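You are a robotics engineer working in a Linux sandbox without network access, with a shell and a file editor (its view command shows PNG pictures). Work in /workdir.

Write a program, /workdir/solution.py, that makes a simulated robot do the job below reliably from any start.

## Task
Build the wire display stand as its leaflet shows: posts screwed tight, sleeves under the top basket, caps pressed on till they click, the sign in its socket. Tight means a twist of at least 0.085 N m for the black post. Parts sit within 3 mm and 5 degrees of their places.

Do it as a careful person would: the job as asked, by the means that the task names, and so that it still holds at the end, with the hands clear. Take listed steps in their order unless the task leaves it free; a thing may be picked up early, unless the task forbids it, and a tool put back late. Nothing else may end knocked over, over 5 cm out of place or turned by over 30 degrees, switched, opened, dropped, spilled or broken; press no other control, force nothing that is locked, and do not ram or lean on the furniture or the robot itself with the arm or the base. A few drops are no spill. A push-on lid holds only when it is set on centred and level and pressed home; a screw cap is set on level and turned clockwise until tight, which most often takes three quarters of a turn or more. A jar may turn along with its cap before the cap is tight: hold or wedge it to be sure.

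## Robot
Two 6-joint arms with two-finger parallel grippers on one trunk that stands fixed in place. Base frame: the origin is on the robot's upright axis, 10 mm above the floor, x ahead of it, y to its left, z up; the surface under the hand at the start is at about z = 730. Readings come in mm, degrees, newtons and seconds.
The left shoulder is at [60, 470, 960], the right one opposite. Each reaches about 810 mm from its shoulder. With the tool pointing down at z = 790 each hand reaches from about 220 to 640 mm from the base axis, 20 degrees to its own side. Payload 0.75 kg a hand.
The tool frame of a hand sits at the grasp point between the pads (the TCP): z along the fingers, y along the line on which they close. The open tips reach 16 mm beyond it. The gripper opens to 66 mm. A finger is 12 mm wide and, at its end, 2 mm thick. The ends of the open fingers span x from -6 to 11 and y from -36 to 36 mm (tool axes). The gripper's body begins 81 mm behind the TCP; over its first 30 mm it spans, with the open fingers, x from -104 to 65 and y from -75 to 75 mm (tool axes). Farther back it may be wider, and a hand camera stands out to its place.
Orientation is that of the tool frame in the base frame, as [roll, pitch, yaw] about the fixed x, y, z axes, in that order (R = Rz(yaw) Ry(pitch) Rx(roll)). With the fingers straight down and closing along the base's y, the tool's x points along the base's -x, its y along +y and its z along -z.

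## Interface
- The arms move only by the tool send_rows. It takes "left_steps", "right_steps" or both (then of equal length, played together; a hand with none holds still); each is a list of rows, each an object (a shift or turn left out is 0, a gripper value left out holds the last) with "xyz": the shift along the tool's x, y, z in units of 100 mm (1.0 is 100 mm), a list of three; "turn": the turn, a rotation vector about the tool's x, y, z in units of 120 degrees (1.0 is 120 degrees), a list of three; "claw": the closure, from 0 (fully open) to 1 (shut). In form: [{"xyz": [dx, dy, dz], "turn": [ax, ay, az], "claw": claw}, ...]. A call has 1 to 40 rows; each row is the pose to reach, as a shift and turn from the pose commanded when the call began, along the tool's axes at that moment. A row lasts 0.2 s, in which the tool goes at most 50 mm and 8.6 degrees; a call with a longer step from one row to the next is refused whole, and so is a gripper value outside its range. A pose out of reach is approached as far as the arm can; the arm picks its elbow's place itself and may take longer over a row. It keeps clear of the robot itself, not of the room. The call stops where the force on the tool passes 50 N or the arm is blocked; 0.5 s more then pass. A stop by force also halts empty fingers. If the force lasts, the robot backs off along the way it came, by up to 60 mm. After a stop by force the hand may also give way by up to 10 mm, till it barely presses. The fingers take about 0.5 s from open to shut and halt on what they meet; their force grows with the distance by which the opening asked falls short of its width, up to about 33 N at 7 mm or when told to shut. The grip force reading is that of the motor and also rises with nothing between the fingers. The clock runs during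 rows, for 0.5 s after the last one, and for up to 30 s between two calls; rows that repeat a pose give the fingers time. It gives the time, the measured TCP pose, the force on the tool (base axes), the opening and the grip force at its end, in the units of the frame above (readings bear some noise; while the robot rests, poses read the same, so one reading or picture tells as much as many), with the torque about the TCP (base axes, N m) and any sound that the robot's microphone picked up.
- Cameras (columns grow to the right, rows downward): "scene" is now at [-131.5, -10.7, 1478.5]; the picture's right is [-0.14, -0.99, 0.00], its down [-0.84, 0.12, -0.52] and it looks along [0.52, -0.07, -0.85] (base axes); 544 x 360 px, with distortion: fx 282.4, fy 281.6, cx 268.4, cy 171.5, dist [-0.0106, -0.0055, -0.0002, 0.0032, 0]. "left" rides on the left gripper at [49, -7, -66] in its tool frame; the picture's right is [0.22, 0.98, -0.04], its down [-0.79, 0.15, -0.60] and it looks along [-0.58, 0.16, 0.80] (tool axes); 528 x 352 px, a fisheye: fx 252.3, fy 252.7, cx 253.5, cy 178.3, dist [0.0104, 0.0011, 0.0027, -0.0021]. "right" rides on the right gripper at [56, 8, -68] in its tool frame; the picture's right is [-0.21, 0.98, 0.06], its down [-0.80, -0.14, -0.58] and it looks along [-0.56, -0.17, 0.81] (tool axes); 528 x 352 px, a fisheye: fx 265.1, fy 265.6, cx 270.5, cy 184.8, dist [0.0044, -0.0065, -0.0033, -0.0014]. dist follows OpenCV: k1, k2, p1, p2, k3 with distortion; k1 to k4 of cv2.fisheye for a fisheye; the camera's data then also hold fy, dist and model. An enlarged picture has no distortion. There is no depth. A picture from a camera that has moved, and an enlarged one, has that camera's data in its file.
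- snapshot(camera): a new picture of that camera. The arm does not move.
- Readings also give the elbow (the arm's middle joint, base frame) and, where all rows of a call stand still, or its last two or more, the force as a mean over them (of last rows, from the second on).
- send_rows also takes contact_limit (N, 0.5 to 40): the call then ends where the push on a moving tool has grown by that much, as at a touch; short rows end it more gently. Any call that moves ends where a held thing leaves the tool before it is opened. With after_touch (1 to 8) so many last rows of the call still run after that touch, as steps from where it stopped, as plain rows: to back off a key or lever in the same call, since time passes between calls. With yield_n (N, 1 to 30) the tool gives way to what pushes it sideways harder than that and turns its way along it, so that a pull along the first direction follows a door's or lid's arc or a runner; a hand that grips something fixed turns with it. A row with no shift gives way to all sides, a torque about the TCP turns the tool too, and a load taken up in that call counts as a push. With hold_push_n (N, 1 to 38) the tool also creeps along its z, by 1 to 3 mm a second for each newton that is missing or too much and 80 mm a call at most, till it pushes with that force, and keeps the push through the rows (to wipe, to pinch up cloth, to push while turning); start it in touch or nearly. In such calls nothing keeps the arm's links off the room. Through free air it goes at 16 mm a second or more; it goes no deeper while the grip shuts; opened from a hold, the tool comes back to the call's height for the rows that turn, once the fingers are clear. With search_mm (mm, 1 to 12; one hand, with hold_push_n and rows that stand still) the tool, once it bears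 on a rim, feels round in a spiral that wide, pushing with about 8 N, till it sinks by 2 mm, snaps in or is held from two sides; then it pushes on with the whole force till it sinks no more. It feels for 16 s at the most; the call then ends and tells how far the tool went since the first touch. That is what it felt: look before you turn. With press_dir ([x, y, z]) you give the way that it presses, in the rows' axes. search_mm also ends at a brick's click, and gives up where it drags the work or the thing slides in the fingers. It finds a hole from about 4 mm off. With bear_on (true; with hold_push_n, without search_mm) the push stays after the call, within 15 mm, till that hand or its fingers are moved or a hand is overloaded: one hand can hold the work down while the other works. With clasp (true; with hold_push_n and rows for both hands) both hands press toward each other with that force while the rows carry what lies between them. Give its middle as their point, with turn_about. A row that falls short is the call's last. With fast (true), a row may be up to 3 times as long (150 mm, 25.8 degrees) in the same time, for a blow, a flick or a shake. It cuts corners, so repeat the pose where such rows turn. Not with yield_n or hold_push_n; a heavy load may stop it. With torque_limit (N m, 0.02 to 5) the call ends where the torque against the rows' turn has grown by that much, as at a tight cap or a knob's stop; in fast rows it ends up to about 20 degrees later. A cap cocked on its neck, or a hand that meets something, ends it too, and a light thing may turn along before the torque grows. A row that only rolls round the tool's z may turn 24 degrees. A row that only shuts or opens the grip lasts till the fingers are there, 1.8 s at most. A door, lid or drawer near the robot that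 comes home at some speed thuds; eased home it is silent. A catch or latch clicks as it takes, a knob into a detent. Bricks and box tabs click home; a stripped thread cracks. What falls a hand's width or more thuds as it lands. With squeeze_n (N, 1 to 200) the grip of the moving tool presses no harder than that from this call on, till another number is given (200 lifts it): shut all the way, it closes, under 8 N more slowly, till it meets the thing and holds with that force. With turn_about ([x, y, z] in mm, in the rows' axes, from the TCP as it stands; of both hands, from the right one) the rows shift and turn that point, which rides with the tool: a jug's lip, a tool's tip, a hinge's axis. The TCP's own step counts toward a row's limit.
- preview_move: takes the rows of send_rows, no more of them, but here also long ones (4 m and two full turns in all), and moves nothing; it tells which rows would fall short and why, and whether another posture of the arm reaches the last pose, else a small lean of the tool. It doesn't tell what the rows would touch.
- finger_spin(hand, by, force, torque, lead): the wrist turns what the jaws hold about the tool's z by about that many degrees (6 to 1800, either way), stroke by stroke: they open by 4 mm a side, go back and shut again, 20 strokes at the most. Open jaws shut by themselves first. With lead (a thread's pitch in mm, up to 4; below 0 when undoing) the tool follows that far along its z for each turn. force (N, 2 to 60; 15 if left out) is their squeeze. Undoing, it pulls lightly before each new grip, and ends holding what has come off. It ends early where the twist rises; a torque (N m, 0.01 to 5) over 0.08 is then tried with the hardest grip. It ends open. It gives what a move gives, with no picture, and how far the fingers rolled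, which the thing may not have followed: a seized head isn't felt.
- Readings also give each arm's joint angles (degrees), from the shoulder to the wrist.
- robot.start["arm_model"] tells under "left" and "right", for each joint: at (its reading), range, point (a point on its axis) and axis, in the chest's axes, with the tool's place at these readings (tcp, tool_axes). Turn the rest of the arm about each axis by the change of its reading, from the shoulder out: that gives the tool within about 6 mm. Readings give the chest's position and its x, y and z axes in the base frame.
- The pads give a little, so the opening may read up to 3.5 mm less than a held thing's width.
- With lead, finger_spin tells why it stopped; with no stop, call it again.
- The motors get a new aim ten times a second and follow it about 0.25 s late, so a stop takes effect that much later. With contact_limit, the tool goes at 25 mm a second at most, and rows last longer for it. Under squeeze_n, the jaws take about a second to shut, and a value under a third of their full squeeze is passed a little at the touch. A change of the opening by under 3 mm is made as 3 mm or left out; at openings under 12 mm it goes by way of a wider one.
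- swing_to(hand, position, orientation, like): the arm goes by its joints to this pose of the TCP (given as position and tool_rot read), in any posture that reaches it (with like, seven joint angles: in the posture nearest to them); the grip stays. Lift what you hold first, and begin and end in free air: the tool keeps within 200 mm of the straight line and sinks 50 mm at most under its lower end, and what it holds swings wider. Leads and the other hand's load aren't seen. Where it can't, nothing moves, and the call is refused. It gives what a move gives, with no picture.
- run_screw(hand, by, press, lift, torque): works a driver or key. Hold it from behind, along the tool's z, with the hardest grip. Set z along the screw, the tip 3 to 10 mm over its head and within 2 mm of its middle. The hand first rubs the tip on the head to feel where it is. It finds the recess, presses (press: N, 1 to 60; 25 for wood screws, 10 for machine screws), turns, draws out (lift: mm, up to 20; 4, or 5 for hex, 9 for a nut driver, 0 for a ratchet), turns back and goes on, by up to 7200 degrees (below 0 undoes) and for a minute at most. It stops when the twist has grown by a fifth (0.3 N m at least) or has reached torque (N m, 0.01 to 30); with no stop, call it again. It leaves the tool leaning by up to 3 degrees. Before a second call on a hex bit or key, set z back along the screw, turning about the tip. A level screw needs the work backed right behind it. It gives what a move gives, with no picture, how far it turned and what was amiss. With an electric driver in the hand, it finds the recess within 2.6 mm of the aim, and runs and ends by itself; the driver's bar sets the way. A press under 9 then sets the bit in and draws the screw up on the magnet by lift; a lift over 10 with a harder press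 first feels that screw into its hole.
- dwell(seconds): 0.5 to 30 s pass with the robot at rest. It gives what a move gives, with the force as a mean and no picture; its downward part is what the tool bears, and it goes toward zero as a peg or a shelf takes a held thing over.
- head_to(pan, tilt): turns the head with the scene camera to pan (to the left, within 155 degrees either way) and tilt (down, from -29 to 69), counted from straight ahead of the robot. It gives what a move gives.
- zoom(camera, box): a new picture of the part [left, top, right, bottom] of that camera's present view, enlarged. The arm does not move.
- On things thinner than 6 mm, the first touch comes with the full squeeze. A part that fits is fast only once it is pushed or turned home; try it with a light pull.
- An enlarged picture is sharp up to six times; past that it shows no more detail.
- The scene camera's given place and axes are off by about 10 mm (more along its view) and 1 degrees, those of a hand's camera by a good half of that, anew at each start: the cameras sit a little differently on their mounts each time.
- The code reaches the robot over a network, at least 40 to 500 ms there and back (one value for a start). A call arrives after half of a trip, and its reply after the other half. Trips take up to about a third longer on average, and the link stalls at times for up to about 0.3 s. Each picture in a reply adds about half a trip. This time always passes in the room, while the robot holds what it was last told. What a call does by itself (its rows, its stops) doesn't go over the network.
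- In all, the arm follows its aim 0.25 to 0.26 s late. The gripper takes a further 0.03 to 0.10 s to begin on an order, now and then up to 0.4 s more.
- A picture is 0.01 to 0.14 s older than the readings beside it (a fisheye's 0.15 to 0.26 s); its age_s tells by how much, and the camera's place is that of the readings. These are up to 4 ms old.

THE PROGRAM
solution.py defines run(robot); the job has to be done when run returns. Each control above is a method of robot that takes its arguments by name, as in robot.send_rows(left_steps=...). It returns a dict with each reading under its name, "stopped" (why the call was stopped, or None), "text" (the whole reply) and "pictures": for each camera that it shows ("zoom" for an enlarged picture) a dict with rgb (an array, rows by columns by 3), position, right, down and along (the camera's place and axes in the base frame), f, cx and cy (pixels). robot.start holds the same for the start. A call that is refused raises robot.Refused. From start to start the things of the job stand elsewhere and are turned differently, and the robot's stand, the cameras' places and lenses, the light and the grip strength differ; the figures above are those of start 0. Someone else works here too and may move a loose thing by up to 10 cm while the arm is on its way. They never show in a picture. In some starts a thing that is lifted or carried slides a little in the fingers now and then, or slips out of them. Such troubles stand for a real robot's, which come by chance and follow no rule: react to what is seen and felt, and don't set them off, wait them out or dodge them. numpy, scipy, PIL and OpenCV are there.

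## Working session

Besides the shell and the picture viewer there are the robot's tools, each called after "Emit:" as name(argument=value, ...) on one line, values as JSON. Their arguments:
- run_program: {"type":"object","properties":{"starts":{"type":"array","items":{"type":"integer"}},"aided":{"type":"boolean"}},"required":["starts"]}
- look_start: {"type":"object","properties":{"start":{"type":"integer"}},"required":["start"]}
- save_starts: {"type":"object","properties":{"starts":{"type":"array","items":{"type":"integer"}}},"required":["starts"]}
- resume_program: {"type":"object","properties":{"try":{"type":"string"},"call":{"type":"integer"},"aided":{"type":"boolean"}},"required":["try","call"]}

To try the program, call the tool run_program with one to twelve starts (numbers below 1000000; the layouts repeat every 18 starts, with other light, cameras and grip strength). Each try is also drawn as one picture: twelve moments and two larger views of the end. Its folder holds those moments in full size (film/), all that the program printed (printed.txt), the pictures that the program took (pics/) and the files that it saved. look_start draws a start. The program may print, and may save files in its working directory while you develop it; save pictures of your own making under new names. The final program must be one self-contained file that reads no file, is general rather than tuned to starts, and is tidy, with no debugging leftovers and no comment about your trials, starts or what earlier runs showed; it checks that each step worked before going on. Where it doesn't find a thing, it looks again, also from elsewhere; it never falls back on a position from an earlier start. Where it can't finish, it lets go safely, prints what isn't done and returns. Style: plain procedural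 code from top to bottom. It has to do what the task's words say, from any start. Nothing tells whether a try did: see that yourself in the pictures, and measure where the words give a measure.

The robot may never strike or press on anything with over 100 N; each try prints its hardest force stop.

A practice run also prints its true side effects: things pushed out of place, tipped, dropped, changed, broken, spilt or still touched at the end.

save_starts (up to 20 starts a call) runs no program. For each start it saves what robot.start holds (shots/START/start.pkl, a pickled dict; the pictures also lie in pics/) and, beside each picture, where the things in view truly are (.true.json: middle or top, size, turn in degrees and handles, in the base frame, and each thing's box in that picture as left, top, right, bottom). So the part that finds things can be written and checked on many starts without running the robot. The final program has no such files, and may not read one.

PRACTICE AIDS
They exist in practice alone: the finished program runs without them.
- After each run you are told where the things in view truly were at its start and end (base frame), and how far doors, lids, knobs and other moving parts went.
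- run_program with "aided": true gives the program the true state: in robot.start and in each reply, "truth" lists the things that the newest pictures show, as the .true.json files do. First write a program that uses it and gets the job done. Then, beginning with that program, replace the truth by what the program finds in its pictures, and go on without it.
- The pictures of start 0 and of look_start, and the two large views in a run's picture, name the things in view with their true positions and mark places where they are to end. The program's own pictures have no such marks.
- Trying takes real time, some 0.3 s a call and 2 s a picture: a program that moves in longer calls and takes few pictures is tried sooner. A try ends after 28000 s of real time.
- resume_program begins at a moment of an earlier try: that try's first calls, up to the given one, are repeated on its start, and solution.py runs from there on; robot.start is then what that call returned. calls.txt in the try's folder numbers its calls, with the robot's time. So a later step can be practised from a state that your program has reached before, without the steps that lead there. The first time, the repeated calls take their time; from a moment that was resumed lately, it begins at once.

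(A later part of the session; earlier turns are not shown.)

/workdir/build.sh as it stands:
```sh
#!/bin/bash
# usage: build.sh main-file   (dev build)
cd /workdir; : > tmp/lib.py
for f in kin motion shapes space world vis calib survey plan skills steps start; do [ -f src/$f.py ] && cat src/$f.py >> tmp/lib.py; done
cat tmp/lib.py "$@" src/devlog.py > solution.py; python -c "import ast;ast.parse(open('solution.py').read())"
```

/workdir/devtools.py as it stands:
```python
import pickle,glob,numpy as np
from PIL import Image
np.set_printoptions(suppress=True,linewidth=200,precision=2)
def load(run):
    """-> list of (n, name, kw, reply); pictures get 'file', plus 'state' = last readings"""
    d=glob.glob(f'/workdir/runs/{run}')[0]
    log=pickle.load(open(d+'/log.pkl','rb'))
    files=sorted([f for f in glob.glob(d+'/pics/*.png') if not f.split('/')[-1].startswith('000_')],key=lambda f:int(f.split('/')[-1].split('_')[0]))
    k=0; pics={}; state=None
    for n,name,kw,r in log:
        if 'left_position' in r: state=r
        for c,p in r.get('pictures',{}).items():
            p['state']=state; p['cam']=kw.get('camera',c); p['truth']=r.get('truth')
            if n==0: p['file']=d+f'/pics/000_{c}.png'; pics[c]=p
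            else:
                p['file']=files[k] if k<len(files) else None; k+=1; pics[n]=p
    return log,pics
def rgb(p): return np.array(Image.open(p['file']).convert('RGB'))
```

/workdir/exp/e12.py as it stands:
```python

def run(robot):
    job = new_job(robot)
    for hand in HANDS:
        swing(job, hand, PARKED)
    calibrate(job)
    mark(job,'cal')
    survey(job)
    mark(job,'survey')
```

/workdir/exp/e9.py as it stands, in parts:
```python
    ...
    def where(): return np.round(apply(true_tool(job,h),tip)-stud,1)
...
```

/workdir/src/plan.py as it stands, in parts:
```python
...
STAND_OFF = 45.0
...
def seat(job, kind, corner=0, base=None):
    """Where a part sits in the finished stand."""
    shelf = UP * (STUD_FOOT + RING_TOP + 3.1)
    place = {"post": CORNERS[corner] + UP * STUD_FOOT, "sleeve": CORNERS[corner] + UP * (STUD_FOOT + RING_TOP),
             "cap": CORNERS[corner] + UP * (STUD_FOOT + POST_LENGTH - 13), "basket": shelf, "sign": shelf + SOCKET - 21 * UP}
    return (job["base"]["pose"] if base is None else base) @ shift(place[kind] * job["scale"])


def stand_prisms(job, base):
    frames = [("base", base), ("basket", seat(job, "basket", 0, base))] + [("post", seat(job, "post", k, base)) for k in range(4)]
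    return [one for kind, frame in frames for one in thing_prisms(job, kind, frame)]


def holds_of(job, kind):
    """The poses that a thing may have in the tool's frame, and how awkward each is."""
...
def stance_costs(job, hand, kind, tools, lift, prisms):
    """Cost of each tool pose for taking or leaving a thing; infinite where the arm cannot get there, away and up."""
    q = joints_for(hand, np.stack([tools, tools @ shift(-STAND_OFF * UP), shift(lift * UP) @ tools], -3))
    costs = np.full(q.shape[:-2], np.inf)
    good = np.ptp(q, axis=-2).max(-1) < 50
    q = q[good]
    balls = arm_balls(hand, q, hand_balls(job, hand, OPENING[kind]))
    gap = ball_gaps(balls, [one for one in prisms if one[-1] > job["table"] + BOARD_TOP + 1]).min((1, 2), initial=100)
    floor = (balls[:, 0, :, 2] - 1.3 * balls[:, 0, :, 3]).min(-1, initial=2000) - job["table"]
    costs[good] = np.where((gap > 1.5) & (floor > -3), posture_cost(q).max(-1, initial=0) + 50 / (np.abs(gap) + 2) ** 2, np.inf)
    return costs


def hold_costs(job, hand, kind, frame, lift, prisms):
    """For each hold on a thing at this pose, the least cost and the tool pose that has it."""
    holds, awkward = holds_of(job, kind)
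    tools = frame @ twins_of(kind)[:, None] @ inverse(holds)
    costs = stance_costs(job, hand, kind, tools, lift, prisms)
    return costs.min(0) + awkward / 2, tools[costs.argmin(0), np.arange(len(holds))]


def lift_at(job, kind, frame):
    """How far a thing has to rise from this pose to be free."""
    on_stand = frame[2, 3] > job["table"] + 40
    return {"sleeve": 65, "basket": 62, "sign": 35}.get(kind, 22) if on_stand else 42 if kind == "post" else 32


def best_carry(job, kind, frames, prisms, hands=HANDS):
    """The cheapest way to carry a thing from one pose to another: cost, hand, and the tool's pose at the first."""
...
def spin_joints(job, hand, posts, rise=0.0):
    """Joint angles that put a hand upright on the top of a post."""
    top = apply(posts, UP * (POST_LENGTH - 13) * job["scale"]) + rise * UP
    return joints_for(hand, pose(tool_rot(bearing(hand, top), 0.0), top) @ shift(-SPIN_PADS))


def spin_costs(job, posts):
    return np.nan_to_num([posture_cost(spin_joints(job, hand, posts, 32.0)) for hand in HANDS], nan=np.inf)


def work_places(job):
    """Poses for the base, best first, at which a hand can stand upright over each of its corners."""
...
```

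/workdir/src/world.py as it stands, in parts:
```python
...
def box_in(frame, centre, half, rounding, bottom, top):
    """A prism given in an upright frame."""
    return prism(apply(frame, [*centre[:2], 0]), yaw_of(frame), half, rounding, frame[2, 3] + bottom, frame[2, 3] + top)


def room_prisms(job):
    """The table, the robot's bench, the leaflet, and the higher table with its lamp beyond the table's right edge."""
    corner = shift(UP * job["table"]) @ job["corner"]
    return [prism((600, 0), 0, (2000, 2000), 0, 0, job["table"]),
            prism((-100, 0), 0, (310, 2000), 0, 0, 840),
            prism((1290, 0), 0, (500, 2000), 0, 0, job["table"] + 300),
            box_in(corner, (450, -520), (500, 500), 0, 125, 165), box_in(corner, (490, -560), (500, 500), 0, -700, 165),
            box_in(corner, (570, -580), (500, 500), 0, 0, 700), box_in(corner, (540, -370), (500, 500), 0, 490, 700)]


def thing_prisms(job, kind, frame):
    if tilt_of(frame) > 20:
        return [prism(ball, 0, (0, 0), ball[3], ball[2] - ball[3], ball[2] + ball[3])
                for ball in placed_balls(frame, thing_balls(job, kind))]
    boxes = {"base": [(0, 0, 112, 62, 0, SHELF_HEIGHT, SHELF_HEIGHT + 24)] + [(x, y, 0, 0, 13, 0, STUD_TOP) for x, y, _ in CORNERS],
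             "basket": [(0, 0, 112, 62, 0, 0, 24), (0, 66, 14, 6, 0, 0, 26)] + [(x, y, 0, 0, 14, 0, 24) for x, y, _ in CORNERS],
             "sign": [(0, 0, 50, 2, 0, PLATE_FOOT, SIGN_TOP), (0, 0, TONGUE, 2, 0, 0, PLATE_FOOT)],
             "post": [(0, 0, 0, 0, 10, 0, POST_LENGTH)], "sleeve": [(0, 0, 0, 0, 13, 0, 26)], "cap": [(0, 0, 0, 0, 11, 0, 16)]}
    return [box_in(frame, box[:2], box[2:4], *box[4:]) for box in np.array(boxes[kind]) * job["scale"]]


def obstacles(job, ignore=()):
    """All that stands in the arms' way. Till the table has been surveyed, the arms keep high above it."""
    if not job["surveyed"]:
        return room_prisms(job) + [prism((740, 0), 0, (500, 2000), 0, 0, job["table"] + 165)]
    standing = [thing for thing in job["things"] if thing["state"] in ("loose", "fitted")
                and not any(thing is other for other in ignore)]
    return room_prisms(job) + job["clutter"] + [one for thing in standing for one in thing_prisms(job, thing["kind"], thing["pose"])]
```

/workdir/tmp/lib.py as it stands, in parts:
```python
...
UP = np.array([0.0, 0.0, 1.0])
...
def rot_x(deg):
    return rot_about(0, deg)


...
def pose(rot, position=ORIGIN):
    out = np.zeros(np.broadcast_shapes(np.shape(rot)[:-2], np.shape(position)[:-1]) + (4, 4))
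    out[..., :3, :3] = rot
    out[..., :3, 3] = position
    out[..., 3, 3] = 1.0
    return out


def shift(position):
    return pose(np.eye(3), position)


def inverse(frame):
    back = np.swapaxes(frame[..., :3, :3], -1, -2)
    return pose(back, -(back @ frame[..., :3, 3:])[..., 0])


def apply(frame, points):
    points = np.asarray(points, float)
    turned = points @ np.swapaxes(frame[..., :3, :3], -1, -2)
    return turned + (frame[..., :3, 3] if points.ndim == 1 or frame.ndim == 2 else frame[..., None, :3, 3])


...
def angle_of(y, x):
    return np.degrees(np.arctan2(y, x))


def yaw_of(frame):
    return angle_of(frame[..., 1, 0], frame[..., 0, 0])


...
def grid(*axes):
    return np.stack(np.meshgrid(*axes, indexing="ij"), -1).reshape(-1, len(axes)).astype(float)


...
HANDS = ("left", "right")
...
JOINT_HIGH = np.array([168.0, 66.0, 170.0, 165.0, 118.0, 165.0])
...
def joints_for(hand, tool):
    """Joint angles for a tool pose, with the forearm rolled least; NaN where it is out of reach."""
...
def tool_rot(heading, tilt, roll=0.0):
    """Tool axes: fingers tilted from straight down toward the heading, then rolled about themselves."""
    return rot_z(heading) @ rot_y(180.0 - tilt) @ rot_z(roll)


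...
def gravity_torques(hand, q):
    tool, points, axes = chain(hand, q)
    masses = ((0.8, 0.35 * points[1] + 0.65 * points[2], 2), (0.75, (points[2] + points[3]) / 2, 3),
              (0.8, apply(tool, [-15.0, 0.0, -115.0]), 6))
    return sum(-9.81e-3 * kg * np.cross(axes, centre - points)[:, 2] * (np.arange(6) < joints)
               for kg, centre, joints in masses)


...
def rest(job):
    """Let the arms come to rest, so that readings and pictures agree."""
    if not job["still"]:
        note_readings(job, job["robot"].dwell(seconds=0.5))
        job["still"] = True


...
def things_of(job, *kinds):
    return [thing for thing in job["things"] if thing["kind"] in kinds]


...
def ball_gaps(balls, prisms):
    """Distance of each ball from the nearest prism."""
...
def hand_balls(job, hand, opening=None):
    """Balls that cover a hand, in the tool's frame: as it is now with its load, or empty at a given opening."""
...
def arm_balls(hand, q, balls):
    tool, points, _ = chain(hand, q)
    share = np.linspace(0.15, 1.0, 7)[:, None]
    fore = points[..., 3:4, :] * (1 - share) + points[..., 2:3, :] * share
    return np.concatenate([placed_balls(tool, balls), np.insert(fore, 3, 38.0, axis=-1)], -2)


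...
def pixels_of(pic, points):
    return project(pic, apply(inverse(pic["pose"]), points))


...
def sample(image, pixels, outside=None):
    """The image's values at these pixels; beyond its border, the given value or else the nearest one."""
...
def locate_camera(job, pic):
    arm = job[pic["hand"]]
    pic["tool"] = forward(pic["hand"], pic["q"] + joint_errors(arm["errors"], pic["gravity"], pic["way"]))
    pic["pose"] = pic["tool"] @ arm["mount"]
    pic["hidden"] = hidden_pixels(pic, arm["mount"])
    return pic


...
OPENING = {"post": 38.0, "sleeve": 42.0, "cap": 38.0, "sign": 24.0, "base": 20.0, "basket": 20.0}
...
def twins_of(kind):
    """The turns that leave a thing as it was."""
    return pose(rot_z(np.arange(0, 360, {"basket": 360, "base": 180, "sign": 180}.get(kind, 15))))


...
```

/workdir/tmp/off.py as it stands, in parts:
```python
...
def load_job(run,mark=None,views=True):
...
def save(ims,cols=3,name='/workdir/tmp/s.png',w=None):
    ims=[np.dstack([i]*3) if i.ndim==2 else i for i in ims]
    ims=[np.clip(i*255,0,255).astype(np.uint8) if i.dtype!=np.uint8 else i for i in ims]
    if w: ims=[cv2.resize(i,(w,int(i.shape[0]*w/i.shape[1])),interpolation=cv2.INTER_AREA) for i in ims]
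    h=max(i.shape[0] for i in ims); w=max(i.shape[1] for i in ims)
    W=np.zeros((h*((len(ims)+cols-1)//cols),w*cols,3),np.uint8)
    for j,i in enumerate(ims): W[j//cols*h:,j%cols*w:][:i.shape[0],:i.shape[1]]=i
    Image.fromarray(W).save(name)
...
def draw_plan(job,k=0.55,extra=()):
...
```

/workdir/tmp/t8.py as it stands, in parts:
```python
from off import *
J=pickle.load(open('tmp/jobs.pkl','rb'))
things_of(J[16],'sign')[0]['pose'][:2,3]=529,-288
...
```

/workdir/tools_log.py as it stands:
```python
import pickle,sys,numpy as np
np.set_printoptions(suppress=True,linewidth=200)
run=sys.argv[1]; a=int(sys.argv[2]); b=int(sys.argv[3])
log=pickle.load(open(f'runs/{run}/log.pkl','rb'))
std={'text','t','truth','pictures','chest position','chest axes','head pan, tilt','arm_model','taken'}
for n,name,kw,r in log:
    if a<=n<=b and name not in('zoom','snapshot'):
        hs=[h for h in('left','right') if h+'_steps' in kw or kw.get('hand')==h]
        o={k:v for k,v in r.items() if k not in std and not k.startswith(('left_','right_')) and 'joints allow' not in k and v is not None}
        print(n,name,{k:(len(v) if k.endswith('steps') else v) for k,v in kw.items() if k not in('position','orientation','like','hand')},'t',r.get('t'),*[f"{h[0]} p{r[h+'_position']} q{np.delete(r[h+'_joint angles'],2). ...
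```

View /workdir/tmp/s.png

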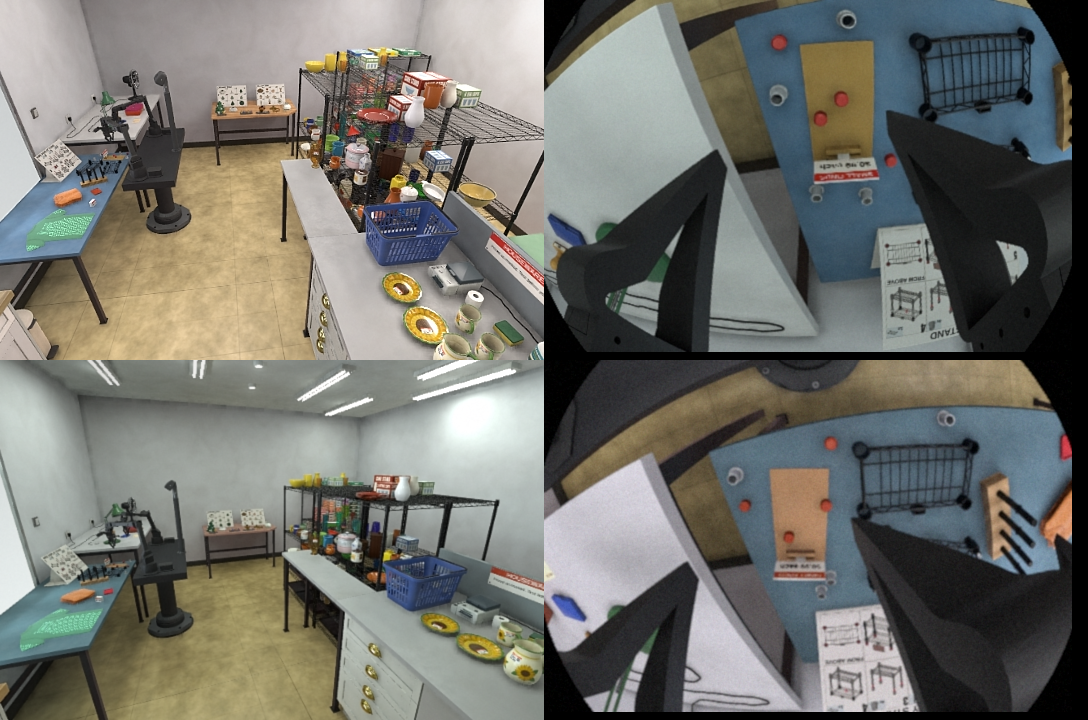

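```bash
cd /workdir && cat > tmp/t9.py <<'E'
from off import *
J=pickle.load(open('tmp/jobs.pkl','rb')); ims=[]
for s,job in J.items():
    st=pickle.load(open(f'shots/{s}/start.pkl','rb')); p=dict(st['pictures']['right'])
    q=np.delete(st['right_joint angles'],2); p.update(hand='right',q=q,way=np.zeros(6),gravity=gravity_torques('right',q),width=66); locate_camera(job,p)
    X,Y=np.meshgrid(np.arange(520,-60,-2.),np.arange(100,-420,-2.),indexing='ij')
    P=apply(job['corner'],np.stack([X,Y,X*0+job['table']+160],-1).reshape(-1,3)).reshape(X.shape+(3,))
    im=sample(p['rgb'],pixels_of(p,P),0).copy()
    for x in (0,100,200,300,400): im[(520-x)//2,::4]=(255,0,0)
    for y in (0,-100,-200,-300): im[::4,(100-y)//2]=(255,0,0)
    cv2.putText(im,str(s),(4,20),0,0.7,(255,255,0),2); ims.append(im)
save(ims,6)
E
python tmp/t9.py
```

```text
(no output)
```

View /workdir/tmp/s.png

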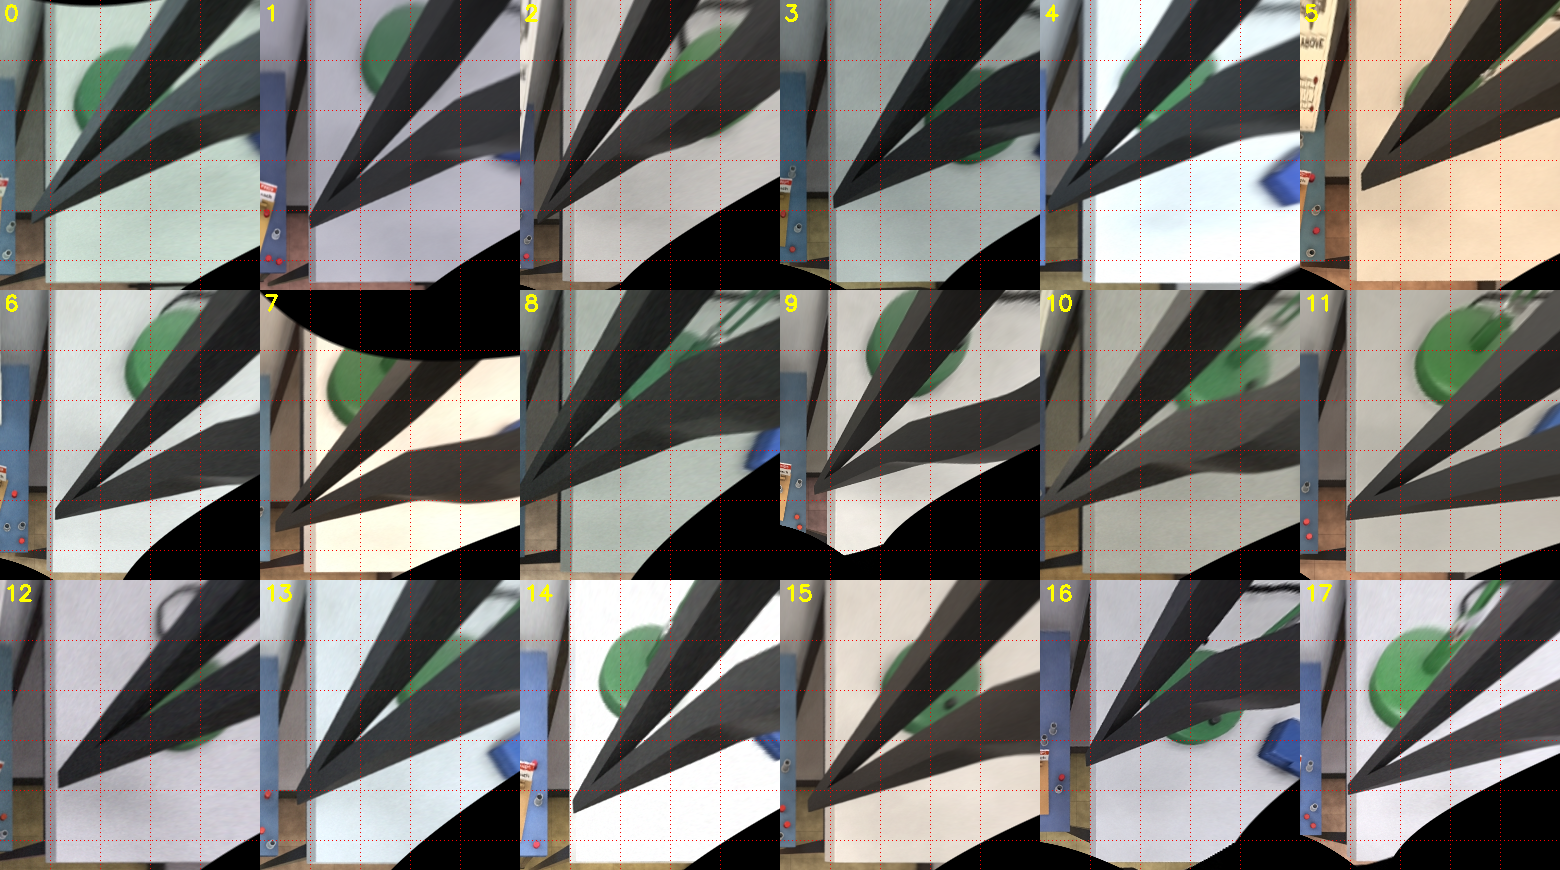

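```bash
cd /workdir && cat > tmp/t9.py <<'E'
from off import *
ims=[]
for s in (12,16):
    job=load_job('022_start%d'%s,'survey')
    Z,Y=np.meshgrid(np.arange(220,-20,-1.),np.arange(60,-120,-1.),indexing='ij')
    P=apply(job['corner'],np.stack([Z*0+150,Y,Z+job['table']],-1).reshape(-1,3)).reshape(Z.shape+(3,))
    V=[p for p in job['views'] if sample(p['hidden'],pixels_of(p,P[50:110,60:100]),255).max()==0]
    cam=lambda p:apply(inverse(job['corner']),p['pose'][:3,3])-UP*job['table']
    V.sort(key=lambda p:angle_of(cam(p)[2]-160,cam(p)[1]))
    for i in np.linspace(0,len(V)-1,7).astype(int):
        p=V[i]; im=sample(p['rgb'],pixels_of(p,P),0).copy()
        for z in (0,120,160,200): im[220-z,::4]=(255,0,0)
        for y in (0,-20,-40): im[::4,60-y]=(255,0,0)
        cv2.putText(im,str(cam(p).astype(int)),(4,12),0,0.4,(255,255,0),1); ims.append(im)
save(ims,7)
E
python tmp/t9.py
```

```text
(no output)
```

View /workdir/tmp/s.png

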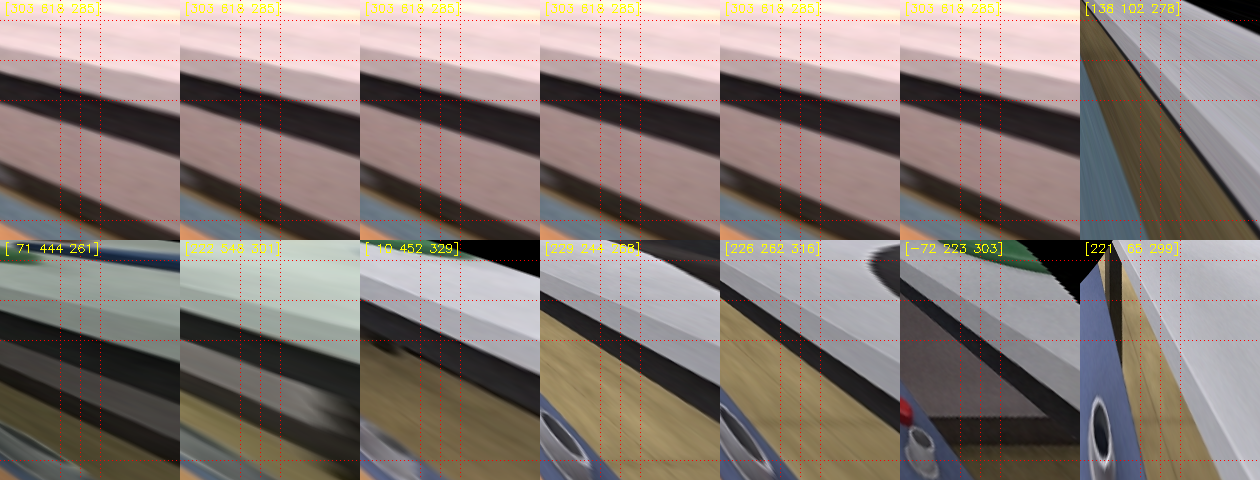

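```bash
cd /workdir && python - <<'E'
import re
s=open('src/world.py').read()
a=s.index('            box_in(corner, (450, -520)'); b=s.index('def thing_prisms')
s=s[:a]+'''            *(box_in(corner, (front + 500, left - 500), (500, 500), 0, bottom, top) for front, left, bottom, top in SIDE_TABLE)]


'''+s[b:]
s=s.replace('''def room_prisms(job):''','''# Front and left side from the table's corner, bottom and top: the side table's slab and frame, and what stands on it.
SIDE_TABLE = ((-50, -10, 130, 162), (-20, -40, -700, 162), (180, -40, 0, 210), (180, -80, 0, 700), (70, -260, 0, 300),
              (40, 130, 490, 700))


def room_prisms(job):''')
open('src/world.py','w').write(s)
s=open('src/plan.py').read()
s=s.replace("np.stack([tools, tools @ shift(-STAND_OFF * UP), shift(lift * UP) @ tools], -3)","np.stack([tools, shift(lift * UP) @ tools], -3)")
s=s.replace("spin_joints(job, hand, posts, 32.0)","spin_joints(job, hand, posts, 8.0)")
open('src/plan.py','w').write(s)
E
./build.sh exp/e12.py; cat > tmp/t7.py <<'E'
from off import *
J=pickle.load(open('tmp/jobs.pkl','rb')); ims=[]
things_of(J[16],'sign')[0]['pose'][:2,3]=529,-288
def d(r,fr):
    c,h,t=r
    if not np.isfinite(c): return '--'
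    l=inverse(fr)@t
    return '%s%.0f/%d'%(h[0],c,angle_of(-l[2,0],-l[2,2]))
for s,job in J.items():
    t0=time.time(); F,C=work_places(job)
    if not len(F): print(s,'none'); ims.append(draw_plan(job,0.36)); continue
    f=F[0]; o=[]
    S=stand_prisms(job,f)
    o+=['q2']+[np.nanmax([[spin_joints(job,h,seat(job,'post',k,f),4)[2] for h in HANDS] for k in range(4)],1).round()]
    sg=things_of(job,'sign')[0]; P=obstacles(job,job['things'])+S
    o+=['sign',d(best_carry(job,'sign',(sg['pose'],seat(job,'sign',0,f)),(P,P)),sg['pose'])]
    for kind in ('post','sleeve','cap'):
        S=thing_prisms(job,'base',f)
        o.append('|'+kind)
        holds,_=holds_of(job,kind); tl=np.arange(-42,57,7)
        def rng(c): return '%d..%d'%(tl[np.isfinite(c)].min(),tl[np.isfinite(c)].max()) if np.isfinite(c).any() else '--'
        h='left' if kind=='post' else 'right'
        for k in range(4):
            P=obstacles(job,things_of(job,'base','basket','post'))+S+sum([thing_prisms(job,'post',seat(job,'post',j,f)) for j in range(4) if j!=k],[])
            if (k in (1,2))==(kind!='post'): o.append(rng(hold_costs(job,h,kind,seat(job,kind,k,f),lift_at(job,kind,seat(job,kind,k,f)),P)[0]))
        o.append('<')
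        for t in things_of(job,kind):
            P=obstacles(job,things_of(job,'base','basket')+[t])+S+sum([thing_prisms(job,'post',seat(job,'post',j,f)) for j in range(4)],[])
            o.append(rng(hold_costs(job,h,kind,t['pose'],lift_at(job,kind,t['pose']),P)[0]))
    print(s,f[:2,3],yaw_of(f).round(),*o)
    ims.append(draw_plan(job,0.36,[('base',f,(0,160,160))]))
save(ims,4)
E
python tmp/t7.py
```

```text
0 [408.  28.] -95.0 q2 [45. 55. 87. 75.] sign -- |post -42..56 -42..56 < -42..56 -42..56 -42..56 -42..56 |sleeve 49..56 -42..56 < -- -- -42..42 -42..42 |cap 49..56 -42..56 < -7..28 -42..42 -- -35..42
1 [414.  46.] -95.0 q2 [31. 57. 89. 68.] sign -- |post -42..56 -42..56 < -42..56 -42..56 -42..56 -42..56 |sleeve 56..56 -42..56 < -- -42..49 -- -21..-21 |cap 56..56 -42..56 < -35..42 -35..42 -42..49 -35..49
2 [420. -26.] -90.0 q2 [53. 30. 72. 85.] sign -- |post 49..56 -42..56 < -42..56 -42..56 -42..56 |sleeve -42..56 -42..56 < -- 42..49 -42..49 -- |cap -42..56 -42..56 < -- -- -- --
3 [360.  52.] -90.0 q2 [ 47.  78. 100.  75.] sign r4/27 |post -42..56 -42..56 < -42..56 -42..56 -42..56 -42..56 |sleeve 49..56 -42..56 < -35..49 -42..49 -28..28 -35..35 |cap -42..56 -42..56 < -42..49 -14..21 -35..42 -28..35
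4 [372.  -2.] -90.0 q2 [64. 62. 88. 88.] sign r2/20 |post -42..56 -42..56 < -42..56 -42..56 -42..56 -42..56 |sleeve -42..56 -42..56 < -42..49 -42..49 -42..49 -42..42 |cap -42..56 -42..56 < -42..49 -42..49 14..35 -28..35
5 [390.  -2.] -90.0 q2 [56. 55. 83. 84.] sign r2/27 |post -42..56 -42..56 < -42..56 -42..56 -42..56 -42..56 |sleeve -42..56 -42..56 < -42..49 -42..49 -42..49 21..49 |cap -42..56 -42..56 < -42..49 -35..49 -14..-14 -21..21
6 [390.  46.] -90.0 q2 [39. 70. 95. 73.] sign r4/34 |post -42..56 -42..56 < -42..56 -42..56 -42..56 -42..56 |sleeve 49..56 -42..56 < -42..49 -42..56 -42..56 -- |cap 49..56 -42..56 < -- -42..49 -42..49 -42..49
7 [396.  22.] -90.0 q2 [44. 60. 87. 76.] sign r4/34 |post -42..56 -42..56 < -42..56 -42..56 -42..56 -42..56 |sleeve -42..56 -42..56 < -42..56 -35..42 -35..35 -- |cap -42..56 -42..56 < -42..49 -- -35..49 -42..49
8 [ 408. -260.] -105.0 q2 [102.  60.  83. 122.] sign r2/-21 |post -- -- < -35..56 -42..56 -42..56 -42..56 |sleeve -42..56 -42..56 < -- -28..28 -42..42 -28..28 |cap -42..56 -42..56 < -28..49 -- -21..28 -21..-7
9 [372.  46.] -90.0 q2 [44. 73. 96. 74.] sign r4/34 |post -42..56 -42..56 < -42..56 -42..56 -42..56 -42..56 |sleeve 49..56 -42..56 < -42..56 -21..56 -42..56 35..56 |cap 49..56 -42..56 < -42..56 -28..42 -- -42..42
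10 [384.  10.] -85.0 q2 [49. 65. 88. 82.] sign r3/27 |post -42..56 -42..56 < -42..56 -42..56 -42..56 -42..56 |sleeve -42..56 -42..56 < -35..42 -35..42 -42..49 -35..35 |cap -42..56 -42..56 < -42..49 -28..28 -42..49 -42..49
11 [408.  -2.] -90.0 q2 [51. 49. 80. 81.] sign r3/27 |post -42..56 -42..56 < -42..56 -42..56 -42..56 -42..56 |sleeve -42..56 -42..56 < -42..56 -28..28 49..49 -42..56 |cap -42..56 -42..56 < 0..49 -42..49 -42..49 -28..28
12 [390.  88.] -105.0 q2 [35. 68. 99. 59.] sign -- |post -42..56 -42..56 < -42..56 -42..56 -42..56 -42..56 |sleeve -- 49..56 < -42..49 -- 35..35 28..28 |cap 56..56 49..56 < -42..49 -42..49 -35..49 -42..49
13 [408. 172.] -95.0 q2 [ 33.  83. 110.  74.] sign -- |post -42..56 -42..56 < -42..56 -42..56 -42..56 -42..56 |sleeve -- -- < 35..42 -35..49 -42..49 -42..56 |cap -- -- < -42..49 -28..42 -42..49 -42..49
14 [426.  40.] -100.0 q2 [34. 41. 84. 66.] sign -- |post -42..56 -42..56 < -42..56 -42..56 -42..56 -42..56 |sleeve 56..56 -42..56 < -42..49 -35..49 35..42 -- |cap 56..56 -42..56 < -42..49 -- -42..49 -21..-21
15 [372.  64.] -90.0 q2 [32. 76. 99. 69.] sign r5/42 |post -42..56 -42..56 < -42..56 -42..56 -42..56 -42..56 |sleeve 56..56 -42..56 < -42..49 -21..-21 -21..-14 -42..49 |cap 56..56 -42..56 < -42..49 -42..49 -42..49 -42..49
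16 [384.  -2.] -90.0 q2 [58. 57. 83. 84.] sign r2/-28 |post -42..56 -42..56 < -42..56 -42..56 -42..56 -42..56 |sleeve -42..56 -42..56 < -42..49 -42..49 -21..42 -21..28 |cap -42..56 -42..56 < -28..-28 -21..35 -42..49 -14..21
17 [390.  10.] -90.0 q2 [51. 58. 86. 81.] sign r3/27 |post -42..56 -42..56 < -42..56 -42..56 -42..56 -42..56 |sleeve -42..56 -42..56 < -35..56 -42..56 -42..56 -21..0 |cap -42..56 -42..56 < -42..49 -42..49 -42..49 -21..-21
```

```bash
cd /workdir && cat > tmp/t8.py <<'E'
from off import *
J=pickle.load(open('tmp/jobs.pkl','rb'))
things_of(J[16],'sign')[0]['pose'][:2,3]=529,-288
for s,job in J.items():
    o=[]
    for t in things_of(job,'sleeve','cap','sign'):
        kind=t['kind']; P=obstacles(job,things_of(job,'base','basket','sleeve','cap')+[t]); P=[p for p in P if p[-1]>job['table']+5]
        holds,_=holds_of(job,kind); T=(t['pose']@twins_of(kind)[:,None]@inverse(holds)).reshape(-1,4,4); best=(-99,)
        for h in HANDS:
            q=joints_for(h,np.stack([T,shift(30*UP)@T],1)); ok=np.ptp(q,axis=1).max(-1)<50
            if not ok.any(): continue
            B=arm_balls(h,q[ok],hand_balls(job,h,OPENING[kind])); g=ball_gaps(B,P).min((1,2)); fl=(B[:,0,:,2]-1.3*B[:,0,:,3]).min(-1)-job['table']
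            g[fl<-3]=-50; i=g.argmax()
            if g[i]>best[0]:
                G=np.array([ball_gaps(B[i],[p]).min(0) for p in P]); best=(g[i],h,*np.unravel_index(G.argmin(),G.shape),(g>1.5).sum())
        if best[0]<8 or best[-1]<12: o.append('%s %s e%.0f gap %.0f %s;'%(kind,t['pose'][:2,3].round(),apply(inverse(job['corner']),t['pose'][:3,3])[1],best[0],best[1:]))
    print(s,*o)
E
python tmp/t8.py
```

```text
0 sign [ 582. -160.] e102 gap 16 ('right', 2, 43, 2); sleeve [658. -80.] e178 gap -50 ('right', 13, 35, 0); sleeve [ 644. -191.] e68 gap -2 ('right', 13, 27, 0); sleeve [ 490. -243.] e22 gap 14 ('right', 2, 43, 9);
1 sign [ 553. -179.] e95 gap 33 ('right', 8, 0, 7); sleeve [ 703. -139.] e145 gap -50 ('right', 2, 46, 0); sleeve [ 622. -167.] e111 gap 4 ('right', 13, 32, 1);
2 sign [551. -45.] e167 gap 36 ('left', 8, 15, 2); cap [ 666. -150.] e68 gap -1 ('right', 2, 31, 0); cap [ 361. -165.] e38 gap 48 ('left', 2, 43, 6); cap [623. -59.] e157 gap -15 ('right', 12, 29, 0);
3 sign [ 510. -143.] e111 gap 32 ('right', 8, 0, 11); sleeve [ 587. -201.] e55 gap 4 ('right', 13, 36, 5); sleeve [ 612. -113.] e143 gap 15 ('right', 13, 43, 8); cap [544. -64.] e191 gap 16 ('left', 13, 18, 1);
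4 cap [ 638. -271.] e70 gap 22 ('right', 13, 28, 11); cap [ 619. -134.] e207 gap 12 ('right', 13, 34, 8);
5 cap [ 567. -333.] e43 gap 4 ('right', 2, 43, 2);
6 sign [ 575. -165.] e129 gap 31 ('right', 8, 1, 7); sleeve [ 683. -141.] e148 gap -5 ('right', 13, 31, 0);
7 sign [ 545. -155.] e122 gap 31 ('right', 8, 0, 9); sleeve [ 653. -172.] e98 gap 11 ('right', 2, 28, 4); sleeve [ 592. -160.] e114 gap 0 ('right', 13, 26, 0); cap [609. -82.] e191 gap 0 ('right', 13, 34, 0);
8 cap [ 559. -433.] e45 gap 5 ('right', 2, 43, 6);
9 sign [ 523. -157.] e118 gap 32 ('right', 8, 0, 11); sleeve [ 492. -239.] e35 gap 11 ('right', 13, 6, 8); sleeve [ 668. -154.] e127 gap 29 ('right', 9, 36, 9);
10 sleeve [ 671. -208.] e119 gap 9 ('right', 13, 39, 7); sleeve [ 646. -132.] e196 gap 11 ('right', 13, 34, 6); sleeve [ 542. -304.] e37 gap 12 ('right', 13, 8, 8); cap [ 656. -254.] e74 gap 5 ('right', 13, 43, 4);
11 sleeve [ 651. -186.] e159 gap 8 ('right', 13, 36, 9); sleeve [ 729. -229.] e112 gap 29 ('right', 2, 28, 3);
12 sign [ 523. -134.] e103 gap 31 ('right', 8, 0, 7); sleeve [ 630. -115.] e126 gap 9 ('right', 4, 47, 4); sleeve [595. -89.] e151 gap 2 ('right', 13, 34, 1);
13 sign [ 548. -107.] e139 gap 33 ('right', 8, 1, 6); sleeve [ 659. -120.] e135 gap 14 ('right', 4, 47, 2);
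14 sign [ 563. -187.] e104 gap 34 ('right', 8, 0, 7); sleeve [ 685. -177.] e123 gap 13 ('right', 13, 31, 3); sleeve [ 651. -107.] e191 gap -6 ('right', 13, 35, 0); cap [ 625. -163.] e133 gap 0 ('right', 13, 35, 0); cap [ 620. -251.] e45 gap 3 ('right', 13, 12, 1);
15 sign [ 546. -128.] e141 gap 34 ('right', 8, 0, 9); sleeve [ 620. -130.] e134 gap 5 ('right', 13, 26, 1); sleeve [ 586. -224.] e43 gap 4 ('right', 13, 32, 3);
16 cap [ 479. -382.] e29 gap 22 ('right', 8, 4, 11); cap [ 561. -267.] e145 gap 15 ('right', 8, 4, 10);
17 sleeve [ 564. -272.] e51 gap 9 ('right', 2, 43, 9); cap [ 631. -142.] e184 gap 7 ('right', 14, 37, 1);
```

```bash
cd /workdir && python - <<'E'
import pickle
st=pickle.load(open('shots/3/start.pkl','rb'))
print([ (j['range']) for j in st['arm_model']['right']['joints']] if 'joints' in st['arm_model']['right'] else st['arm_model']['right'].keys())
E
cat > tmp/t8.py <<'E'
from off import *
J=pickle.load(open('tmp/jobs.pkl','rb'))
things_of(J[16],'sign')[0]['pose'][:2,3]=529,-288
lib.JOINT_HIGH[1]=70.5
lib.HAND_BALLS=np.array([[x,y,-89,16] for x in (-6,6) for y in (-61,-44,-27,27,44,61)]+[[x, y, -96, 22] for x in (-15, 15) for y in (-12, 12)]+ [[-88, -8, -115, 32], [-88, 8, -115, 32], [-50, 0, -135, 25], [42, 0, -110, 16],[0, 0, -125, 40], [0, 0, -160, 38], [0, 0, -200, 38]], float)
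for s,job in J.items():
    o=[]
    sg=things_of(job,'sign')[0]
    for t in things_of(job,'sleeve','cap'):
        if t['pose'][0,3]<550: continue
        kind=t['kind']; P=obstacles(job,things_of(job,'base','basket','sleeve','cap','sign')); P=[p for p in P if p[-1]>job['table']+5]
        hd,tl,ln=grid(np.arange(0,360,5),np.arange(-45,60,3.5),(0,-10,10)).T
        T=pose(tool_rot(hd,tl)@rot_x(ln),t['pose'][:3,3]+UP*{'sleeve':19,'cap':9.5}[kind])@shift([-2.5,0,-11.5])
        h='right'
        q=joints_for(h,np.stack([T,shift(20*UP)@T],1)); ok=np.ptp(q,axis=1).max(-1)<50
        hb=hand_balls(job,h,OPENING[kind]-4); hb[-2,3]=14
        B=arm_balls(h,q[ok],hb); g0=ball_gaps(B,P).min((1,2)); fl=(B[:,0,:,2]-1.0*B[:,0,:,3]).min(-1)-job['table']; g0[fl<-1]=-50
        r=[]
        for mv in (0,40,80):
            g=np.minimum(g0,ball_gaps(B,thing_prisms(job,'sign',sg['pose']@shift([0,-mv,0]))).min((1,2)))
            a=np.where(ln[ok]==0,g,-99); r.append('%.0f/%.0f'%(a.max(),g.max()))
            if mv==0: first=a.max(); i=a.argmax()
        if first<14: o.append('%s %s %s t%d h%d;'%(kind,t['pose'][:2,3].round(),r,tl[ok][i],hd[ok][i]))
    print(s,*o)
E
python tmp/t8.py
```

```text
dict_keys(['at', 'range', 'point', 'axis', 'slides', 'tcp', 'tool_axes'])
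0 sleeve [658. -80.] ['-0/4', '9/12', '31/33'] t39 h25; sleeve [ 644. -191.] ['8/8', '8/17', '27/27'] t-17 h170;
1 sleeve [ 622. -167.] ['12/20', '23/29', '39/39'] t18 h345;
2 cap [623. -59.] ['-5/-4', '12/12', '21/25'] t32 h20;
3
4
5 cap [ 567. -333.] ['9/11', '15/20', '21/22'] t-13 h130;
6 sleeve [ 683. -141.] ['12/22', '33/35', '33/37'] t35 h45;
7 sleeve [ 592. -160.] ['11/17', '25/26', '25/26'] t7 h10; cap [609. -82.] ['11/14', '32/32', '45/45'] t25 h10;
8 cap [ 565. -371.] ['11/12', '18/19', '20/20'] t11 h125;
9
10
11
12
13
14 sleeve [ 651. -107.] ['10/10', '25/28', '38/39'] t-27 h200; cap [ 625. -163.] ['6/12', '16/21', '30/32'] t18 h355; cap [ 620. -251.] ['7/12', '11/20', '14/20'] t-20 h140;
15 sleeve [ 586. -224.] ['13/18', '14/20', '27/27'] t-20 h130;
16
17
```

```bash
cd /workdir
cat exp/e7.py exp/e8.py; python - <<'E'
import pickle
st=pickle.load(open('shots/3/start.pkl','rb'))
print(st['arm_model']['right']['range'])
E
python tools_log.py 016_start0 1 14 | cut -c1-260
```

```text
def run(robot):
    job=setup(robot); sc=0.959
    robot.head_to(pan=5,tilt=35)
    B=pose(rot_z(-95),[617,105,730.3]); K=pose(rot_z(-96),[435,87,730.3])
    h='right'
    G=pose(tool_rot(-6,45),apply(K,[110*sc,-10,17])); set_grip(job,h,30)
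    swing(job,h,jf(job,h,at(G,[-20,0,120]))); glide(job,h,at(G,[0,0,25]),10); settle(job,h,at(G,[0,0,22]),within=1); glide(job,h,G,5)
    print('w',set_grip(job,h,0)); glide(job,h,at(G,[0,0,130]),8); glide(job,h,at(G,[0,-100,170]),10)
    zoom_on(job,h,K[:3,3]+[0,-100,170],170)
    h='left'
    S=pose(tool_rot(-5,28),apply(B,[-110*sc,0,35])); set_grip(job,h,30)
    swing(job,h,jf(job,h,at(S,[-20,0,130]))); glide(job,h,at(S,[0,0,30]),10); settle(job,h,at(S,[0,0,27]),within=1); glide(job,h,S,5)
    zoom_on(job,h,S[:3,3],100)
    print('w',set_grip(job,h,0)); zoom_on(job,h,S[:3,3],100); head(job,[520,100,760],60)
    glide(job,h,at(S,[0,-10,20]),6); glide(job,h,at(S,[-187,5,20]),8); glide(job,h,at(S,[-187,5,0]),4); head(job,[520,100,760],60); tell(job,('base',np.array([430,110,0]))); zoom_on(job,h,S[:3,3]+[-187,5,0],100)
    set_grip(job,h,40); glide(job,h,at(S,[-187,5,60]),10); swing(job,h,jf(job,h,pose(tool_rot(-18,0),[400,332,950])))
    h='right'
    glide(job,h,at(G,[170,-40,130]),10); glide(job,h,at(G,[170,-40,0]),6); set_grip(job,h,30); glide(job,h,at(G,[150,-40,130]),10)
    head(job,[520,100,760],60); tell(job,('base',np.array([430,110,0])),('basket',np.array([605,47,0])))
    swing(job,'right',jf(job,h,pose(tool_rot(65,55),[400,-30,870])))
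    h='left'
    G=pose(tool_rot(-18,0),[475+2.5,332-0.8,868])
    swing(job,h,jf(job,h,at(G,[0,0,60])))
    glide(job,h,G,8); print('settle',settle(job,h,G),robot.n)
    print('w',set_grip(job,h,0)); glide(job,h,at(G,[0,0,85]),5); glide(job,h,at(G,[-30,-80,85]),10)
    swing(job,h,jf(job,h,pose(tool_rot(-32,0),[493,210,950])))
    print(robot.n)

def run(robot):
    job=setup(robot); h='left'; sc=0.959
    B=pose(rot_z(-96),[429,112,730.3])
    swing(job,h,jf(job,h,pose(tool_rot(-32,0),[495,210,948])))
    stud=apply(B,[-110*sc,60*sc,STUD_TOP*sc]); tip=np.array([2.5,0,134.0])
    R=tool_rot(-32,0)
    def over(dz,dx=0,dy=0): return pose(R,stud+[dx,dy,dz]-R@tip)
    p=zoom_on(job,h,stud+[-60,-50,-30],90)
    T,sh,cnt,_=fit_shape(p,brightness(p),BASE*sc,inverse(p['pose'])@B,np.zeros((528,528),np.uint8),[5,3,2,1.5,1.5]); B=p['pose']@T
    s2=apply(B,[-110*sc,60*sc,STUD_TOP*sc]); print('fit',round(sh,2),cnt,s2-stud); stud=s2
    def where(): return np.round(apply(true_tool(job,h),tip)-stud,1)
    def see(): zoom_on(job,'right',stud,25); zoom_on(job,h,stud,35)
    glide(job,h,over(6),3,tip)
    for k,(dx,dy) in enumerate([(0,0),(1.5,0),(-1.5,0),(0,1.5),(0,-1.5),(3,0),(-3,0),(0,3),(0,-3),(2,2),(-2,2),(2,-2),(-2,-2)]):
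        n=robot.n; settle(job,h,over(3,dx,dy),tip); a=where(); n=robot.n-n
        if k==0: see()
        glide(job,h,over(-8,dx,dy),1.5,tip,learn=False); print(robot.n,n,dx,dy,a,where(),job[h]['force']); see()
        glide(job,h,over(8,dx,dy),3,tip,learn=False)
    tell(job,('post',stud),('base',B[:3,3]))
[[-175.0, 175.0], [-104.0, 70.0], [0.0, 0.0], [2.0, 178.0], [-175.0, 175.0], [-105.0, 126.0], [-175.0, 175.0]]
3 send_rows {'left_steps': 7} t 109.3 l p[495.0,213.8,961.9] q[30.4,32.5,61.2,0.2,87.9,-5.1] F[1.0,-0.4,-4.6] M[-0.1,-0.23,0.03] w34.8 g0.1 {}
4 swing_to {} t 112.3 l p[495.4,210.7,975.6] q[30.6,31.5,60.3,0.4,88.4,146.5] F[-1.8,1.1,-4.6] M[-0.21,-0.14,-0.03] w34.8 g0.0 {}
5 send_rows {'left_steps': 13} t 115.7 l p[496.7,211.4,921.9] q[30.6,33.2,67.8,0.2,79.3,146.3] F[1.1,-0.6,3.3] M[0.02,0.22,0.01] w34.8 g0.0 {}
6 send_rows {'left_steps': 1} t 116.8 l p[496.9,212.9,919.6] q[30.4,33.4,67.8,0.2,79.4,146.1] F[-0.3,0.0,1.9] M[-0.02,-0.08,0.02] w34.8 g0.0 {}
7 send_rows {'left_steps': 1} t 117.9 l p[495.5,212.6,920.5] q[30.5,33.2,68.0,0.2,79.6,146.0] F[10.7,-6.2,-0.3] M[0.11,0.14,0.04] w34.8 g0.1 {}
8 send_rows {'left_steps': 1} t 118.9 l p[496.0,212.0,920.5] q[30.5,33.2,67.9,0.3,79.3,146.0] F[-8.4,5.7,-1.3] M[0.01,-0.01,-0.03] w34.8 g0.0 {}
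10 send_rows {'left_steps': 2, 'squeeze_n': 6} t 122.5 l p[497.6,211.5,920.0] q[30.5,33.5,67.5,0.1,79.4,146.0] F[-7.4,4.6,0.5] M[-0.19,-0.1,-0.02] w14.6 g7.0 {}
12 send_rows {'left_steps': 5} t 125.0 l p[497.3,211.5,919.7] q[30.5,33.6,67.5,0.2,79.5,50.6] F[-6.7,3.9,-0.2] M[-0.18,-0.09,0.03] w14.6 g6.9 {}
14 send_rows {'left_steps': 5} t 127.3 l p[497.8,212.4,919.3] q[30.4,33.7,67.3,0.1,79.7,-49.6] F[-9.0,5.5,0.4] M[0.01,-0.11,-0.01] w14.6 g7.0 {}
```

```bash
cd /workdir && sed -n '/^def run(robot)/,/development only/p' runs/017_start0/solution.py | head -32 | cut -c1-220; cat runs/017_start0/printed.txt | cut -c1-150 | head -30
```

```text
def run(robot):
    job=setup(robot); h='left'; sc=0.959
    B=pose(rot_z(-96),[429,112,730.3])
    stud=apply(B,[-110*sc,60*sc,STUD_TOP*sc])+[-0.33,1.08,0]; tip=np.array([0,0,130.0])
    R=tool_rot(-32,0)
    def where(): return np.round(apply(true_tool(job,h),tip)-stud,1)
    def see():
        zoom_on(job,'right',stud+[0,0,20],60)
        print(robot.n,*[(t['centre'][2],t['yaw']) for t in robot.truth if t['name'] in('stand base','black post') and np.hypot(*(np.array(t['centre'])-[460,160,0])[:2])<90],where(),job[h]['torque'][2],job[h]['q'][5].roun
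    def roll(to,step=23,**kw):
        arm=job[h]; d=SIDE[h]*(to-arm['aim'][5]); out=None
        for part in np.array_split(np.full(int(np.ceil(abs(d)/step)),1.0),int(np.ceil(abs(d)/step/40))):
            n=np.ceil(abs(d)/step)
            r=note_readings(job,robot.send_rows(left_steps=[{'turn':[0,0,d*(k+1)/n/120]} for k in range(len(part))],**kw))
            if r['stopped']: print('stop',r['stopped'][:60]); arm['aim'][5]=arm['q'][5]; return
        arm['aim']=arm['aim'].copy(); arm['aim'][5]=to
    set_grip(job,h,0,200); see()
    roll(-100,6,torque_limit=0.08); see()
    r=note_readings(job,robot.dwell(seconds=1)); see()
    for k in range(8): roll(job[h]['aim'][5]-1,1); see()
    roll(job[h]['aim'][5]-10,1,torque_limit=0.1); see()
    roll(job[h]['aim'][5]-10,1); see()
    set_grip(job,h,26); see()
    set_grip(job,h,0); see()
    roll(job[h]['aim'][5]-20,1,torque_limit=0.12); see()

# ---- development only ----
def run(robot):
    L = Logged(robot)
    t0 = time.time(); c0 = time.process_time()
    try:
        _inner_run(L)
4 (762.0, -96.0) (859.0, -16.0) [ 0.5  0.5 -5.7] 0.0 147.0 0.0 13.9
stop stopped in row 19 (left hand): the torque grew by the amount
6 (762.0, -97.0) (858.0, -124.0) [ 1.9 -0.3 -6. ] -0.18 39.0 0.0 13.9
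8 (762.0, -97.0) (858.0, -124.0) [ 1.8 -0.4 -6. ] -0.13 39.0 0.2 13.9
10 (762.0, -97.0) (858.0, -124.0) [ 1.7 -0.4 -6. ] -0.02 39.0 1.1 13.9
12 (762.0, -97.0) (858.0, -124.0) [ 1.7 -0.4 -6. ] 0.16 39.0 2.2 13.9
14 (762.0, -97.0) (858.0, -125.0) [ 1.7 -0.4 -6. ] 0.15 38.0 2.0 13.9
16 (762.0, -97.0) (858.0, -126.0) [ 1.7 -0.4 -6. ] 0.14 37.0 2.4 13.9
18 (762.0, -97.0) (858.0, -127.0) [ 1.5 -0.2 -6. ] 0.15 36.0 2.2 13.9
20 (762.0, -97.0) (858.0, -128.0) [ 1.6 -0.2 -6. ] 0.12 35.0 1.9 13.9
22 (762.0, -97.0) (858.0, -129.0) [ 1.5 -0.3 -6. ] 0.25 35.0 2.5 13.9
24 (763.0, -97.0) (858.0, -129.0) [ 1.1 -0.2 -5.8] 0.31 34.0 2.9 13.9
26 (762.0, -97.0) (858.0, -129.0) [ 2.5 -1.2 -6.1] 0.23 24.0 2.6 13.9
28 (762.0, -100.0) (858.0, -132.0) [ 1.9 -0.7 -6.1] 0.29 14.0 2.7 13.9
30 (762.0, -100.0) (858.0, -132.0) [ 1.8 -0.3 -6.1] 0.06 12.0 1.4 25.9
32 (762.0, -100.0) (858.0, -132.0) [ 1.8 -0.4 -6.1] 0.07 12.0 1.2 13.9
stop stopped in row 4 (left hand): the torque grew by the amount 
34 (762.0, -100.0) (858.0, -132.0) [ 1.7 -0.4 -6.1] -0.05 12.0 0.0 13.9
real 53 s, cpu 0 s, calls 34
```

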